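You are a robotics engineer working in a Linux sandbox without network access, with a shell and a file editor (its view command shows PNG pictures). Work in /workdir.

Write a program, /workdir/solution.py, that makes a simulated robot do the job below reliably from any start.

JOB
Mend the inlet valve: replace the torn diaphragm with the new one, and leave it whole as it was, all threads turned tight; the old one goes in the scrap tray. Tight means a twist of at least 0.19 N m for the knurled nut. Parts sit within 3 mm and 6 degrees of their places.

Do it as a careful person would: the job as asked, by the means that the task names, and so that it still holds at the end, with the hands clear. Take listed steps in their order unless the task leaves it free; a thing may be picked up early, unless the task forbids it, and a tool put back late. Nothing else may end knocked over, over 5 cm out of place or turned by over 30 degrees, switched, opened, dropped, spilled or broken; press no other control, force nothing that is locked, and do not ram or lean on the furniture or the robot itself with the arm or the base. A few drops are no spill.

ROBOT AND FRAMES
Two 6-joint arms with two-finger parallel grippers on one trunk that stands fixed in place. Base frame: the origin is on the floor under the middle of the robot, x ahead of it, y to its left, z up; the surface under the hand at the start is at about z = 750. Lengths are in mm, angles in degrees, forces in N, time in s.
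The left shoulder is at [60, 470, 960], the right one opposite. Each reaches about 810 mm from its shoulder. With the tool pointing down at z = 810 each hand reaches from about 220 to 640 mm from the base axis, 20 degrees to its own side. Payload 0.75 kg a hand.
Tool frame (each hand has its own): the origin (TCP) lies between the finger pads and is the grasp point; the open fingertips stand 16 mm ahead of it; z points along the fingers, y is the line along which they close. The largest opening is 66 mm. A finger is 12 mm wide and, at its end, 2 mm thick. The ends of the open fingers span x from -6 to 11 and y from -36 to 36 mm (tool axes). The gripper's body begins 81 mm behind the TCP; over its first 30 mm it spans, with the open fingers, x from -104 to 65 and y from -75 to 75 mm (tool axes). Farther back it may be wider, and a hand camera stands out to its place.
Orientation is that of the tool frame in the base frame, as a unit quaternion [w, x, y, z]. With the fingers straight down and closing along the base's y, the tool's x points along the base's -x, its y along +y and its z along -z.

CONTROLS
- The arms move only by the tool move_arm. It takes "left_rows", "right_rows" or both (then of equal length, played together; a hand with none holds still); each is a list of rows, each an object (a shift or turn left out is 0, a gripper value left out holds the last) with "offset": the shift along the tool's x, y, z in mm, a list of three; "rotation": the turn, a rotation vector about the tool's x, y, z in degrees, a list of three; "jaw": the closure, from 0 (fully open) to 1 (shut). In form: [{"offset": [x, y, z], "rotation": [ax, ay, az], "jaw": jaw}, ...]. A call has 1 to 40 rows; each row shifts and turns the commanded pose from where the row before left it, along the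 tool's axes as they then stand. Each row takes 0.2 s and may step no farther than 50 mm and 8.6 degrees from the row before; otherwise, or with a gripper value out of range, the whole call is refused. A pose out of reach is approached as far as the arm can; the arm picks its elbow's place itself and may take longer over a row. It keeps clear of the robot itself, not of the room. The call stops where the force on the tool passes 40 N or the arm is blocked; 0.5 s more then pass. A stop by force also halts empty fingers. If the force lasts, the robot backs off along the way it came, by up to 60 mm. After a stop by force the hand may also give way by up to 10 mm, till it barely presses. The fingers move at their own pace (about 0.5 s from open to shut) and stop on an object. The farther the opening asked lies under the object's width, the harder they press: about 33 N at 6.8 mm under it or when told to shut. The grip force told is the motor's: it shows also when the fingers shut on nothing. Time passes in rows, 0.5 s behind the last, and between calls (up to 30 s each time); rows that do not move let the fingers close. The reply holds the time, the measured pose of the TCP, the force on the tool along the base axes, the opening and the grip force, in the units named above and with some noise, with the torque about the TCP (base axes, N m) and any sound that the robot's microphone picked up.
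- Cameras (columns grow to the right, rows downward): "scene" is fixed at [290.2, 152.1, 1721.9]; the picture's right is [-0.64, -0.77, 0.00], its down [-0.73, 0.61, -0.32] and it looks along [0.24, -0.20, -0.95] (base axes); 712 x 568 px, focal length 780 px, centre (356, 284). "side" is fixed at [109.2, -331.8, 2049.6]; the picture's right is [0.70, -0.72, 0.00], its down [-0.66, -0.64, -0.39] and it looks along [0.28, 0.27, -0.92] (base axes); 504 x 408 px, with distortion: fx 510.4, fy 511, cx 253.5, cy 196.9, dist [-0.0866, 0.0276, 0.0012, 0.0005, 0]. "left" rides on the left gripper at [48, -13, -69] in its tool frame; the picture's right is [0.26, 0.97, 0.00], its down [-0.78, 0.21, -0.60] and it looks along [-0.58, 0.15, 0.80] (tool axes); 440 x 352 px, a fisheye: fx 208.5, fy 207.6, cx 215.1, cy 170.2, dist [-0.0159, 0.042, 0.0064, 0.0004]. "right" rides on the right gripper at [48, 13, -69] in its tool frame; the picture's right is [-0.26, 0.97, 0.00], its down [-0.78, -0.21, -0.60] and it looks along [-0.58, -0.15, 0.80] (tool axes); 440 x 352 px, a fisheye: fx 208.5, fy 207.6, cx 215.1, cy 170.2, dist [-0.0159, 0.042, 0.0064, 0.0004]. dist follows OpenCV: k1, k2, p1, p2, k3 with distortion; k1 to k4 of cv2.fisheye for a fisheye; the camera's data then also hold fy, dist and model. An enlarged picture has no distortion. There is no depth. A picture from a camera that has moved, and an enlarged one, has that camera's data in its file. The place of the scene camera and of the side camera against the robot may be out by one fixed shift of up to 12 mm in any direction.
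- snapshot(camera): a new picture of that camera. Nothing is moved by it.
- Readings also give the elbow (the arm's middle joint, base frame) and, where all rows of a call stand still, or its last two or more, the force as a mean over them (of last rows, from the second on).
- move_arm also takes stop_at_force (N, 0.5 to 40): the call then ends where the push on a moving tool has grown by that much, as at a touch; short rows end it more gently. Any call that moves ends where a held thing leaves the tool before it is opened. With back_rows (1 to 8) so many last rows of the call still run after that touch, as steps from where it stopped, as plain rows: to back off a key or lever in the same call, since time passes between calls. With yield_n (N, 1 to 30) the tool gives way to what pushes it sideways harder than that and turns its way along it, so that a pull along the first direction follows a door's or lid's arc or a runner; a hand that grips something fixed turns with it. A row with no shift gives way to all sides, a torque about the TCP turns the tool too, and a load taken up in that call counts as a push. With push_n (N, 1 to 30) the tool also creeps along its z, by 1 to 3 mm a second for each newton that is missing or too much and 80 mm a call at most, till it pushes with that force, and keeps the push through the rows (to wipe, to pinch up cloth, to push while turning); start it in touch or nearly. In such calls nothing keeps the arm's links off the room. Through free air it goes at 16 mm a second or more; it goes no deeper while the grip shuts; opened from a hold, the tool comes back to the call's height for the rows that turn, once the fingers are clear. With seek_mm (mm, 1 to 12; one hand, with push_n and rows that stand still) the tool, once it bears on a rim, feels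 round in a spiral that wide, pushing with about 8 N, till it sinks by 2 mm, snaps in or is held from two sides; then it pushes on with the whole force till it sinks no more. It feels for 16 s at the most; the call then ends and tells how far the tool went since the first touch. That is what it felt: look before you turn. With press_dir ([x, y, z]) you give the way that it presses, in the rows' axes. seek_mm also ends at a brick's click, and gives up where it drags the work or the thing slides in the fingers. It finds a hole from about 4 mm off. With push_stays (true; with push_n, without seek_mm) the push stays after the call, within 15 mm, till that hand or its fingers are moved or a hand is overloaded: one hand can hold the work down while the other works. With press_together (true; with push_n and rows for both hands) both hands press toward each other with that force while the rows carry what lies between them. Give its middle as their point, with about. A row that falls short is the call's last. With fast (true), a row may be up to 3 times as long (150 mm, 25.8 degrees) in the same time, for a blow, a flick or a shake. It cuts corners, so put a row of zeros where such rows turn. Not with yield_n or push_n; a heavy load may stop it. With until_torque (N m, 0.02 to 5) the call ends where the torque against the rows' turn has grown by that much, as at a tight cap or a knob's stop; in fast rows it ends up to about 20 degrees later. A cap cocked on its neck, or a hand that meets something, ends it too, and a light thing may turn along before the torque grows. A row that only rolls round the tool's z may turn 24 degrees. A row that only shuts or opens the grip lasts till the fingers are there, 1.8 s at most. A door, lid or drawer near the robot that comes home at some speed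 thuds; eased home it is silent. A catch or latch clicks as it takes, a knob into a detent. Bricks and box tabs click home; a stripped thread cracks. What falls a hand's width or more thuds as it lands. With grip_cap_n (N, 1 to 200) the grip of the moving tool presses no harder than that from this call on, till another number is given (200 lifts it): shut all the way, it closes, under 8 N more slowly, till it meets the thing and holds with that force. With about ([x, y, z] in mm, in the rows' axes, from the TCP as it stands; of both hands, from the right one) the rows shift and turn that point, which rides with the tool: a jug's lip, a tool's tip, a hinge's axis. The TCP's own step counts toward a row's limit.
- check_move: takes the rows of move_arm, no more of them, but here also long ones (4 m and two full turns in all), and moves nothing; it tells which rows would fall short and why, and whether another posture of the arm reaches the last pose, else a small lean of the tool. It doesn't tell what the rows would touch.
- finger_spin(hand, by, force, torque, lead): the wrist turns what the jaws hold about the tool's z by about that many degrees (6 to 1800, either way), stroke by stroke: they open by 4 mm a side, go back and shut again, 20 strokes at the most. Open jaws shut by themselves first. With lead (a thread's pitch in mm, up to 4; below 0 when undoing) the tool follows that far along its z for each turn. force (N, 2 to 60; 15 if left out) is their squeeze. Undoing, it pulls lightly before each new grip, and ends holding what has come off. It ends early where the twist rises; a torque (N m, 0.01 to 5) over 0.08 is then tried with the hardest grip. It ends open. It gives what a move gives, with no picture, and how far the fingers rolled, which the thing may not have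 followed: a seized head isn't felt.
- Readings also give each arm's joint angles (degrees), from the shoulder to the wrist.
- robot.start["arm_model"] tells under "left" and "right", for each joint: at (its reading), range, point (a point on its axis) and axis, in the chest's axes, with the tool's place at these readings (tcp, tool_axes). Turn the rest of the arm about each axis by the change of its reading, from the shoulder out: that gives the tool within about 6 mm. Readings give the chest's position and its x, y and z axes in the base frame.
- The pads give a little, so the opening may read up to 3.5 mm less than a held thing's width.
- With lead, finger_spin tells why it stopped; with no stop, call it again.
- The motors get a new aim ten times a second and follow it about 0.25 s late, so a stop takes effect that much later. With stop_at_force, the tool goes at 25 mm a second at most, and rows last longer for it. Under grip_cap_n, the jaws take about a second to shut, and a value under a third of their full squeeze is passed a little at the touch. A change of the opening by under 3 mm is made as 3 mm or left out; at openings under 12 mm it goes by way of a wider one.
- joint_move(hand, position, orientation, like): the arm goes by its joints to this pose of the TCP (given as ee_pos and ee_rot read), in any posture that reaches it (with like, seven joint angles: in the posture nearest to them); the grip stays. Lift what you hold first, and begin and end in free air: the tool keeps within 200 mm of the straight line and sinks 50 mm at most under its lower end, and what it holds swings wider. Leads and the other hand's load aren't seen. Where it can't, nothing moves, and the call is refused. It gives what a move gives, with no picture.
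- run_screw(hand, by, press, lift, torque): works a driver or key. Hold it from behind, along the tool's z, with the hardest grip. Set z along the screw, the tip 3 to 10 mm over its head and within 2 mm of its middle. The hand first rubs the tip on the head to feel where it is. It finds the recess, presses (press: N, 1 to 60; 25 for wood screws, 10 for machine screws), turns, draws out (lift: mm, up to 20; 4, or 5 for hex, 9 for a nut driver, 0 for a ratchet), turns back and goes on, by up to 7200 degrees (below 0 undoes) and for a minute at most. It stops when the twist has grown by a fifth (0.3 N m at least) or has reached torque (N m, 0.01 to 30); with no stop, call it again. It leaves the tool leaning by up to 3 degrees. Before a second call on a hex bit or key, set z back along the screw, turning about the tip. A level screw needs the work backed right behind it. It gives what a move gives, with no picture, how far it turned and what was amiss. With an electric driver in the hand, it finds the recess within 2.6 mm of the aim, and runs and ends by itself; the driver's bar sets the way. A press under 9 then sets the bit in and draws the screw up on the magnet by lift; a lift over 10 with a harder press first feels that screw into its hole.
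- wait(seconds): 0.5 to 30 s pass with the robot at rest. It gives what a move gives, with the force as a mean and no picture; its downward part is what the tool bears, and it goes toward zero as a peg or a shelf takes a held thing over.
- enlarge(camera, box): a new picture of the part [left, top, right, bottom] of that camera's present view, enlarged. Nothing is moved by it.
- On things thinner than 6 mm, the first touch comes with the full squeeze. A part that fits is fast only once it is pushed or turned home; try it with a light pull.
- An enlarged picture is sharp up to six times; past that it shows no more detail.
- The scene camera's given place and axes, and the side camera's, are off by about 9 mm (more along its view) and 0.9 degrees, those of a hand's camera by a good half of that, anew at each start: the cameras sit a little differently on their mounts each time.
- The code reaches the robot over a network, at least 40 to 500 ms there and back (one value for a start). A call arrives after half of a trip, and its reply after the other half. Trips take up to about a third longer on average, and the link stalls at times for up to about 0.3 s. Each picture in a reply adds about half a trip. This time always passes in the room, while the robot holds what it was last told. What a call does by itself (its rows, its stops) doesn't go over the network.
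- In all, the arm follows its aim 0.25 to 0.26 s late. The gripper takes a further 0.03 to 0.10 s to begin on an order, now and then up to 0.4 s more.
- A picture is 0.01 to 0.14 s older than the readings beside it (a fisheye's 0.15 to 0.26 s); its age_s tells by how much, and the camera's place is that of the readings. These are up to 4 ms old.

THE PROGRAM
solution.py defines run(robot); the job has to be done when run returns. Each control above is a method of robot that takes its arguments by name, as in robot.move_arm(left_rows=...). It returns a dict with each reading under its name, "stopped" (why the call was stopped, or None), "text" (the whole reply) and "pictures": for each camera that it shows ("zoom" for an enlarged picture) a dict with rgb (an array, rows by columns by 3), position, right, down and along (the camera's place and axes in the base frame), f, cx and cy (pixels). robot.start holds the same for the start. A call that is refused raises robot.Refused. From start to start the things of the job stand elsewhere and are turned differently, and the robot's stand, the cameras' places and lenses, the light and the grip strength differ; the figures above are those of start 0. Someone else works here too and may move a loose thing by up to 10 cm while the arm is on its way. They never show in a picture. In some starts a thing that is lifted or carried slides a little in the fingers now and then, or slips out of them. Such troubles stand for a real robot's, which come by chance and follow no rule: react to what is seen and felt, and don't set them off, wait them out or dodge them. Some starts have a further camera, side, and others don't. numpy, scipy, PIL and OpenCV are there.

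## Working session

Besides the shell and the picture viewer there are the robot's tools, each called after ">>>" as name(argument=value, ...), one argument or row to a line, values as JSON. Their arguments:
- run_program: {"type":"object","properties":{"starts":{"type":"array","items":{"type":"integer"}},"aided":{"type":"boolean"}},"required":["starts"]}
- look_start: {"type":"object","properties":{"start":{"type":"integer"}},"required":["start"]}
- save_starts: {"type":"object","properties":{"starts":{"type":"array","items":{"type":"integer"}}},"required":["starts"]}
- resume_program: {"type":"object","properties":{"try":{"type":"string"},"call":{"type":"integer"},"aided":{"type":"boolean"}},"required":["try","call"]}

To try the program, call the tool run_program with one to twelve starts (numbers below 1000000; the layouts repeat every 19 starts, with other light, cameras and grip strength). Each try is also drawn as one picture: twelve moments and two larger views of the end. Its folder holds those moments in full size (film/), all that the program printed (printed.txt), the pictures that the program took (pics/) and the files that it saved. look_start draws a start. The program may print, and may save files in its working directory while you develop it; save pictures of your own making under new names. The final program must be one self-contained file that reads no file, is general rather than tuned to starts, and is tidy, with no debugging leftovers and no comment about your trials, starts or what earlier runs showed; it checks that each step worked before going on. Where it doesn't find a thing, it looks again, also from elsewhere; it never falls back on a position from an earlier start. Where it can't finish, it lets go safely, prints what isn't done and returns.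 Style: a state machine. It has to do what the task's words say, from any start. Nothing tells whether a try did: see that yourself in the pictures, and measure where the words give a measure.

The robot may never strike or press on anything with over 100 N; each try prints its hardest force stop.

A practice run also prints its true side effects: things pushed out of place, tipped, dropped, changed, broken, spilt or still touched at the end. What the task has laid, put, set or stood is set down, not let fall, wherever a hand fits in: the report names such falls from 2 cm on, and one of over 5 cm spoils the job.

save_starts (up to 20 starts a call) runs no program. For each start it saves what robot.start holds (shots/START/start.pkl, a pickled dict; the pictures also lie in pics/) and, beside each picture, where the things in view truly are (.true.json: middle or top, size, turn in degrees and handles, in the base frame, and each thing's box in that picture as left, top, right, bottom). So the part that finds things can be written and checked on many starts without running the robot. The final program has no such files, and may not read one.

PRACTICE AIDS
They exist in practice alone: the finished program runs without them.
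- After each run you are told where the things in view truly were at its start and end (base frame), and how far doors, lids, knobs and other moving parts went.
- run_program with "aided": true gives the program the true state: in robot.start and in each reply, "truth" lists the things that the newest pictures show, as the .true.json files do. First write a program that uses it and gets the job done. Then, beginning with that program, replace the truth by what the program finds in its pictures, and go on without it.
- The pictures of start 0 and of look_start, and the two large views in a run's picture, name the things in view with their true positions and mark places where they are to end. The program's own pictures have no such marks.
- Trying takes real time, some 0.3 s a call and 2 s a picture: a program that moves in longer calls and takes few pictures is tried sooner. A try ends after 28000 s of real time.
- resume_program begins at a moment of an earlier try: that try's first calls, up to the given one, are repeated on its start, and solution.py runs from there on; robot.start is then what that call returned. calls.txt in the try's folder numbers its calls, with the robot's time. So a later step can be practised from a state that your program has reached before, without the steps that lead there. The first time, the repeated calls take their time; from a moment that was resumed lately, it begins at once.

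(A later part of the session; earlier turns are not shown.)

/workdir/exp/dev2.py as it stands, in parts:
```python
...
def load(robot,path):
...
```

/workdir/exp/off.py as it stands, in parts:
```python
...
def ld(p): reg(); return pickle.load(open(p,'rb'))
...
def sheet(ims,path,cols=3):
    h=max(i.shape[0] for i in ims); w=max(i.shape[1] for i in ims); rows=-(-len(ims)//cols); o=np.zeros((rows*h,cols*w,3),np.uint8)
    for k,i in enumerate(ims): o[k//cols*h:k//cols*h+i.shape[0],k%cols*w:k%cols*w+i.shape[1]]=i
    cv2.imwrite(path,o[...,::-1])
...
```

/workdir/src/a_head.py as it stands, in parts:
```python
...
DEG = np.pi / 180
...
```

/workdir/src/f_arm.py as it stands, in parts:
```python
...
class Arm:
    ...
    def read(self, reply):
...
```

View /tmp/o.png

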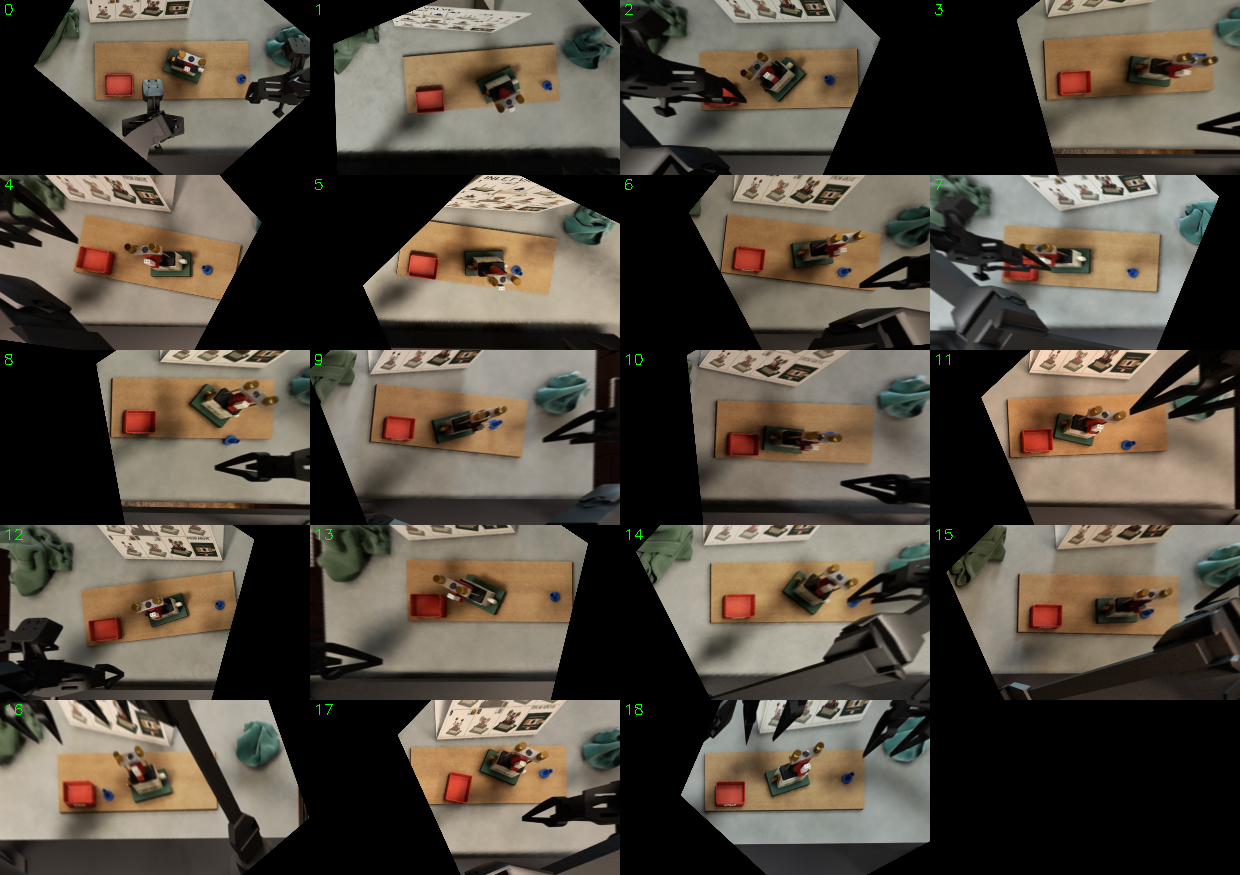

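```bash
cd /workdir && cat > /tmp/a.py <<'E'
exec(open('/workdir/exp/off.py').read())
ims=[]
for k in (0,4,8):
    S=pickle.load(open(f'/workdir/shots/{k}/start.pkl','rb'))
    ims+=[S['pictures']['left']['rgb'],S['pictures']['right']['rgb']]
sheet(ims[0::2]+ims[1::2],'/tmp/o.png',3)
for k in range(19):
    S=pickle.load(open(f'/workdir/shots/{k}/start.pkl','rb')); print(k,np.round(S['left_ee_pos']),np.round(S['right_ee_pos']),S['chest position'])
print(S['arm_model']['right']['range'])
E
python3 /tmp/a.py
```

```text
0 [ 283.   56. 1049.] [ 369. -253. 1075.] [-0.0, 0.0, 959.8]
1 [ 350.   42. 1022.] [ 402. -243. 1028.] [-0.1, 0.0, 960.2]
2 [ 336.  106. 1003.] [ 327. -131. 1004.] [0.0, -0.1, 960.1]
3 [ 286.   23. 1041.] [ 369. -412. 1068.] [0.1, 0.1, 960.1]
4 [ 344.   72. 1026.] [ 299. -189. 1112.] [0.2, 0.0, 959.9]
5 [ 334.  110. 1002.] [ 376. -180. 1004.] [-0.0, 0.1, 960.1]
6 [ 286.   32. 1044.] [ 390. -305. 1050.] [0.0, -0.1, 960.0]
7 [ 367.  198. 1036.] [ 335. -106. 1003.] [-0.0, -0.0, 960.0]
8 [ 345.   70. 1002.] [ 420. -302. 1039.] [-0.0, -0.2, 960.0]
9 [ 289.  205. 1104.] [ 336. -106. 1002.] [0.1, -0.2, 959.9]
10 [ 322.  145. 1038.] [ 318. -152. 1029.] [0.1, 0.1, 960.1]
11 [ 338.  246. 1103.] [ 276.  -83. 1059.] [-0.1, 0.0, 960.0]
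12 [ 330.  123. 1003.] [ 265. -114. 1067.] [0.0, -0.0, 959.9]
13 [ 337.  102. 1003.] [ 280. -216. 1123.] [-0.0, 0.1, 960.0]
14 [ 346.   68. 1030.] [ 314. -162. 1040.] [0.1, 0.1, 960.0]
15 [ 277.   80. 1084.] [ 373. -186. 1003.] [0.1, 0.0, 959.9]
16 [ 336.  104. 1003.] [ 322. -144. 1055.] [-0.0, -0.0, 959.9]
17 [ 284.   51. 1050.] [ 344. -285. 1034.] [-0.1, 0.1, 960.1]
18 [ 374.  185. 1004.] [ 332. -116. 1003.] [0.1, -0.1, 960.0]
[[-175.0, 175.0], [-104.0, 70.0], [0.0, 0.0], [2.0, 178.0], [-175.0, 175.0], [-105.0, 126.0], [-175.0, 175.0]]
```

View /tmp/o.png

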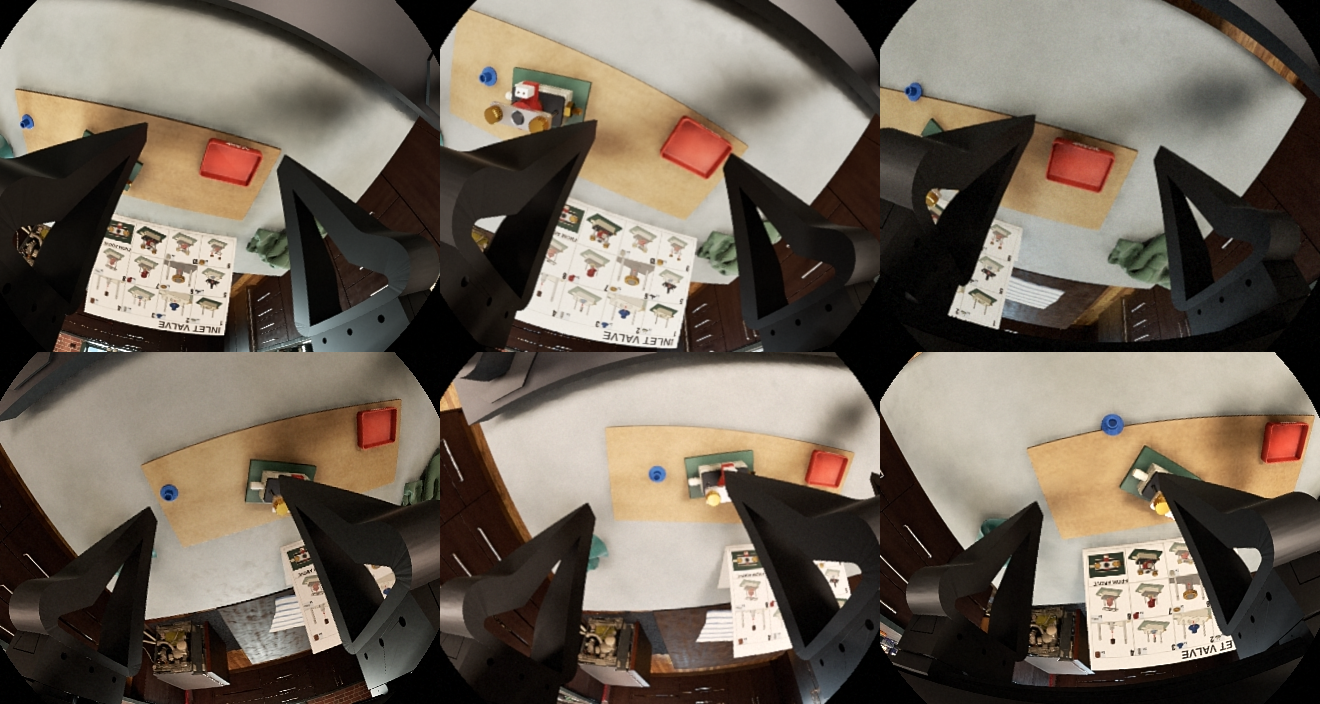

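```bash
cd /workdir && cat > /tmp/a.py <<'E'
exec(open('/workdir/exp/off.py').read())
import glob
print(glob.glob('/workdir/runs/035_start4/*.pkl'))
W=ld(sorted(glob.glob('/workdir/runs/035_start4/end.pkl'))[0]); R=W.arms['right']
L=W.log; out=[]
for i,l in enumerate(L):
    pure=np.array_equal(l[2][:5],l[4][:5]); d=(l[4][5]-l[2][5])/DEG
    if i>len(L)-135: out.append('%s%4.0f q%5.0f lag%5.2f Mz%5.2f Fz%3.0f'%('r' if pure else 'm',d,l[3][5]/DEG,(l[4][5]-l[3][5])/DEG,l[6][2],l[5][2]))
n=-(-len(out)//3)
for i in range(n): print(' | '.join(out[i::n]))
E
python3 /tmp/a.py; cat runs/035_start4/printed.txt | cut -c1-600 | tail -12
```

```text
['/workdir/runs/035_start4/end.pkl', '/workdir/runs/035_start4/both.pkl', '/workdir/runs/035_start4/shots.pkl']
m  -0 q -160 lag 0.08 Mz 0.02 Fz  4 | r  16 q  110 lag 2.04 Mz 0.26 Fz -0 | m  16 q  -64 lag 0.00 Mz 0.03 Fz  2
m  -0 q -160 lag-0.20 Mz 0.02 Fz -1 | r  16 q  126 lag 2.05 Mz 0.29 Fz  0 | r  16 q  -49 lag 0.19 Mz 0.01 Fz -1
r   0 q -160 lag 0.01 Mz-0.02 Fz  0 | r  16 q  141 lag 2.82 Mz 0.40 Fz  0 | r  16 q  -33 lag 0.34 Mz 0.02 Fz  1
r 320 q  159 lag 0.54 Mz 0.08 Fz  4 | r   0 q  144 lag 0.20 Mz 0.01 Fz  1 | r  16 q  -17 lag 0.25 Mz-0.01 Fz -0
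r   0 q  160 lag 0.20 Mz 0.05 Fz  3 | m  -0 q  144 lag 0.34 Mz-0.03 Fz -6 | r  16 q   -1 lag 0.22 Mz 0.02 Fz -1
r-320 q -160 lag-0.40 Mz-0.01 Fz -0 | m-304 q -160 lag-0.39 Mz-0.01 Fz -2 | r  16 q   15 lag 0.36 Mz-0.01 Fz -2
m  -0 q -160 lag-0.04 Mz-0.01 Fz -2 | m  -0 q -160 lag-0.23 Mz-0.03 Fz  4 | r  16 q   31 lag 0.30 Mz 0.02 Fz  1
m   0 q -160 lag 0.10 Mz-0.02 Fz -4 | r   0 q -160 lag-0.12 Mz 0.05 Fz  3 | r  16 q   47 lag 0.53 Mz 0.04 Fz  5
r   0 q -160 lag 0.02 Mz-0.03 Fz -0 | m  -0 q -160 lag-0.17 Mz 0.02 Fz  4 | r  16 q   63 lag 0.50 Mz 0.09 Fz  7
r 320 q  160 lag 0.49 Mz 0.04 Fz -0 | r   0 q -160 lag-0.04 Mz 0.02 Fz  7 | r  16 q   79 lag 0.53 Mz 0.05 Fz  2
r   0 q  160 lag 0.21 Mz 0.00 Fz -2 | r  16 q -145 lag 0.96 Mz 0.14 Fz  6 | r  16 q   95 lag 0.31 Mz 0.03 Fz  2
r-320 q -160 lag-0.20 Mz-0.02 Fz -3 | r  16 q -129 lag 1.40 Mz 0.26 Fz  2 | r  16 q  111 lag 0.11 Mz 0.01 Fz -2
m   0 q -160 lag 0.22 Mz 0.00 Fz  2 | r  16 q -114 lag 1.90 Mz 0.34 Fz  2 | r  16 q  127 lag 0.27 Mz 0.04 Fz -0
r   0 q -160 lag 0.13 Mz 0.01 Fz  1 | r   0 q -112 lag-0.28 Mz-0.01 Fz  2 | r  16 q  143 lag 0.21 Mz 0.01 Fz -2
r 320 q  159 lag 0.71 Mz-0.02 Fz  6 | m   0 q -112 lag-0.07 Mz 0.02 Fz -6 | r  16 q  159 lag 0.31 Mz 0.00 Fz  1
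r   0 q  160 lag 0.31 Mz 0.06 Fz  1 | m -48 q -160 lag-0.24 Mz-0.05 Fz -3 | r   0 q  160 lag-0.38 Mz-0.16 Fz  1
r-320 q -160 lag-0.42 Mz 0.05 Fz -2 | m   0 q -160 lag-0.04 Mz 0.00 Fz  5 | m   0 q  160 lag-0.03 Mz-0.03 Fz -5
m  -0 q -160 lag 0.12 Mz-0.01 Fz -3 | r   0 q -160 lag-0.02 Mz-0.02 Fz  3 | m-320 q -160 lag-0.33 Mz-0.04 Fz -0
m   0 q -160 lag 0.20 Mz 0.02 Fz  3 | m   0 q -160 lag-0.02 Mz 0.00 Fz  5 | m  -0 q -160 lag 0.16 Mz 0.02 Fz  5
r   0 q -160 lag 0.27 Mz 0.03 Fz  2 | m   0 q -160 lag-0.01 Mz 0.03 Fz -1 | r   0 q -160 lag 0.18 Mz 0.02 Fz  1
r 320 q  159 lag 0.66 Mz 0.04 Fz  1 | r   0 q -160 lag-0.00 Mz 0.04 Fz -0 | m   0 q -160 lag 0.11 Mz 0.02 Fz  4
r   0 q  160 lag 0.30 Mz 0.04 Fz  2 | r  16 q -146 lag 2.10 Mz 0.28 Fz  2 | m   0 q -160 lag 0.15 Mz 0.03 Fz -5
m  -0 q  160 lag 0.18 Mz 0.00 Fz -7 | r  16 q -130 lag 2.37 Mz 0.37 Fz  1 | r   0 q -160 lag 0.15 Mz 0.02 Fz -2
m-320 q -160 lag 0.01 Mz-0.01 Fz -4 | r   0 q -128 lag 0.28 Mz 0.03 Fz -1 | r  16 q -146 lag 1.51 Mz 0.25 Fz -0
m   0 q -160 lag 0.15 Mz-0.03 Fz  4 | m  -0 q -128 lag 0.22 Mz 0.01 Fz -6 | r  16 q -131 lag 2.51 Mz 0.38 Fz  0
r  -0 q -160 lag 0.09 Mz 0.04 Fz  4 | m -32 q -160 lag-0.45 Mz-0.02 Fz -1 | r  16 q -114 lag 1.94 Mz 0.28 Fz -1
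m   0 q -160 lag 0.14 Mz 0.02 Fz  5 | m  -0 q -160 lag 0.10 Mz-0.04 Fz  4 | r  16 q  -99 lag 2.81 Mz 0.43 Fz -1
m   0 q -160 lag 0.10 Mz 0.04 Fz  0 | r   0 q -160 lag 0.30 Mz-0.04 Fz  5 | r  16 q  -82 lag 1.93 Mz 0.28 Fz -0
r   0 q -160 lag 0.10 Mz 0.02 Fz -0 | m   0 q -160 lag 0.23 Mz 0.04 Fz  4 | r  16 q  -66 lag 2.01 Mz 0.28 Fz -0
r  16 q -145 lag 0.66 Mz 0.03 Fz  4 | m  -0 q -160 lag-0.10 Mz 0.06 Fz -1 | r  16 q  -48 lag 0.37 Mz-0.01 Fz -1
r  16 q -129 lag 0.64 Mz 0.02 Fz  1 | r   0 q -160 lag-0.13 Mz 0.01 Fz -0 | m  16 q  -32 lag 0.00 Mz 0.00 Fz  1
r  16 q -113 lag 0.59 Mz 0.02 Fz -0 | r  16 q -146 lag 1.89 Mz 0.32 Fz  1 | r  16 q  -17 lag 0.50 Mz 0.04 Fz  1
r  16 q  -97 lag 0.81 Mz 0.04 Fz  1 | r   0 q -144 lag-0.01 Mz 0.00 Fz  1 | r  16 q   -0 lag 0.21 Mz 0.02 Fz  0
r  16 q  -81 lag 0.62 Mz 0.05 Fz  1 | m   0 q -144 lag 0.06 Mz-0.06 Fz -6 | r  16 q   16 lag 0.29 Mz 0.01 Fz -0
r  16 q  -65 lag 0.71 Mz 0.01 Fz  0 | m -16 q -160 lag-0.45 Mz-0.04 Fz -2 | r  16 q   32 lag 0.01 Mz-0.01 Fz  0
r  16 q  -49 lag 0.65 Mz 0.02 Fz  1 | m  -0 q -160 lag 0.12 Mz 0.01 Fz  4 | r  16 q   48 lag 0.31 Mz 0.02 Fz -1
r  16 q  -33 lag 0.76 Mz 0.04 Fz -0 | r   0 q -160 lag 0.22 Mz 0.01 Fz  2 | r  16 q   64 lag 0.32 Mz 0.00 Fz  1
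r  16 q  -16 lag 0.44 Mz 0.01 Fz  2 | m   0 q -160 lag 0.08 Mz 0.04 Fz  4 | r  16 q   80 lag 0.06 Mz 0.03 Fz  0
r  16 q   -1 lag 0.66 Mz 0.04 Fz -0 | m   0 q -160 lag 0.20 Mz 0.00 Fz -1 | r  16 q   96 lag 0.19 Mz-0.02 Fz  1
r  16 q   16 lag 0.47 Mz 0.03 Fz  1 | r   0 q -160 lag 0.18 Mz 0.06 Fz  3 | r  16 q  112 lag 0.33 Mz 0.00 Fz -0
r  16 q   31 lag 0.74 Mz 0.01 Fz  3 | r  16 q -146 lag 1.91 Mz 0.28 Fz  2 | r  16 q  128 lag 0.30 Mz 0.02 Fz -2
r  16 q   47 lag 0.74 Mz 0.02 Fz  2 | r  16 q -130 lag 1.93 Mz 0.30 Fz  1 | r  16 q  144 lag 0.34 Mz 0.03 Fz -0
r  16 q   63 lag 0.76 Mz 0.05 Fz  4 | r  16 q -114 lag 1.51 Mz 0.24 Fz -0 | r  16 q  160 lag 0.28 Mz 0.01 Fz  0
r  16 q   79 lag 1.08 Mz 0.11 Fz -0 | r  16 q  -96 lag 0.30 Mz 0.03 Fz -1 | r   0 q  160 lag 0.18 Mz-0.03 Fz  1
r  16 q   94 lag 1.62 Mz 0.21 Fz -1 | r  16 q  -82 lag 1.77 Mz 0.30 Fz  4
 > [('inle', 816.0, -85.0, 0), ('yoke', 857.0, 95.0, 0), ('knur', 869.0, -174.0, 0), ('knur', 869.0, 173.0, 0)]
28 37
 > [('inle', 816.0, -85.0, 0), ('yoke', 857.0, 95.0, 0), ('knur', 869.0, -174.0, 0), ('knur', 869.0, 173.0, 0)]
32
 > [('inle', 816.0, -85.0, 0), ('yoke', 857.0, 95.0, 0), ('knur', 869.0, 178.0, 0), ('knur', 869.0, 173.0, 0)]
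STOP stopped in row 2 (right hand): the held thing left the tool; the commanded pose is now the
28 30 24 3 30 3 1 2 -1 2 -1 2 4 9 5 3 1 4 1 0
 > [('inle', 817.0, -85.0, 2), ('yoke', 859.0, 95.0, 2), ('knur', 870.0, 178.0, 2), ('knur', 870.0, 173.0, 2)]
STOP stopped in row 2 (right hand): the held thing left the tool; the commanded pose is now the
25 38 28 43 28 28 -1 0 4 2 1 -1 2 0 3 -2 0 2 3 1
 > [('inle', 816.0, -109.0, 0), ('yoke', 857.0, 71.0, 0), ('knur', 869.0, 142.0, 0), ('knur', 869.0, 149.0, 0)]
saved end call 1015
```

```bash
cd /workdir && ls runs/017_start4 runs/017_start4/pics | head -40; cat runs/017_start4/printed.txt | cut -c1-200 | tail -20; ls runs/036_start4; grep -n "plunger" runs/025_start4/trace.txt | head -20
```

```text
runs/017_start4:
calls.txt
end.pkl
film
film.png
pics
printed.txt
solution.py

runs/017_start4/pics:
485_zoom.json
485_zoom.png
488_zoom.json
488_zoom.png
492_zoom.json
492_zoom.png
497_zoom.json
497_zoom.png
501_zoom.json
501_zoom.png
506_zoom.json
506_zoom.png
509_zoom.json
509_zoom.png
512_zoom.json
512_zoom.png
514_zoom.json
514_zoom.png
517_zoom.json
517_zoom.png
518_zoom.json
518_zoom.png
look pre share 0.82 n 378 miss [-0.05 -0.18 -1.32  0.1  -0.11 -0.07]
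look pre2 share 0.86 n 319 miss [ 0.11 -0.45 -0.73  0.01 -0.02 -0.02]
 servo [ 0.15  0.44 -0.65  0.15  0.34  0.29]
look pre3 share 0.88 n 238 miss [ 0.13 -0.16 -0.82  0.04 -0.07  0.  ]
 grip 10.4 33.1
lifted 10.9 [ 3.4  3.9 -7.1]
plunger [427.0, -95.0, 819.0] y-94.0 t0; spring [425.0, -96.0, 878.0] y-94.0 t5; diaphragm [427.0, -95.0, 800.0] y-93.0 t0
saved end call 459
calls.txt
end.pkl
film
film.png
pics
printed.txt
shots.pkl
solution.py
trace.txt
1:  see#0 plunger@hand True 0.63 n91 [-0.6  0.3 -0.2 -0.2  1.6 -0. ]
2:INSERT plunger call 462
6:  see#3 plunger@hand True 0.47 n67 [-0.5  0.3 -0.2 -0.3  1.4 -0. ]
```

```bash
cd /workdir && cat > /tmp/a.py <<'E'
exec(open('/workdir/exp/off.py').read())
ims=[]
for r in ('017','018'):
    for f in sorted(glob.glob(f'/workdir/runs/{r}_start4/pics/*_zoom.png'))[-4:]:
        im=cv2.resize(cv2.imread(f)[...,::-1],(320,320),interpolation=cv2.INTER_AREA).copy(); cv2.putText(im,r+' '+f[-12:-9],(3,14),0,.5,(0,255,0),1); ims.append(im)
sheet(ims,'/tmp/o.png',4)
E
python3 /tmp/a.py; cat runs/018_start4/printed.txt | cut -c1-200 | tail -8
```

```text
8.5 10.4 [ 3.1  4.3 -7.2] [(828.0, 1), (844.0, 1), (800.0, 0)]
12.7 10.4 [ 1.9  2.6 -6.8] [(832.0, 1), (848.0, 1), (800.0, 0)]
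18.0 10.4 [12.3 13.2 -4.4] [(837.0, 0), (853.0, 0), (800.0, 0)]
20.2 10.4 [12.8 13.8 -4.9] [(839.0, 0), (855.0, 0), (800.0, 0)]
26.4 10.4 [ 1.5  2.6 -7.6] [(846.0, 1), (862.0, 1), (800.0, 0)]
44.1 10.4 [ 2.3  1.6 -5.9] [(863.0, 1), (879.0, 1), (800.0, 0)]
60.3 10.4 [ 4.   5.1 -6.8] [(879.0, 0), (895.0, 0), (800.0, 0)]
saved end call 460
```

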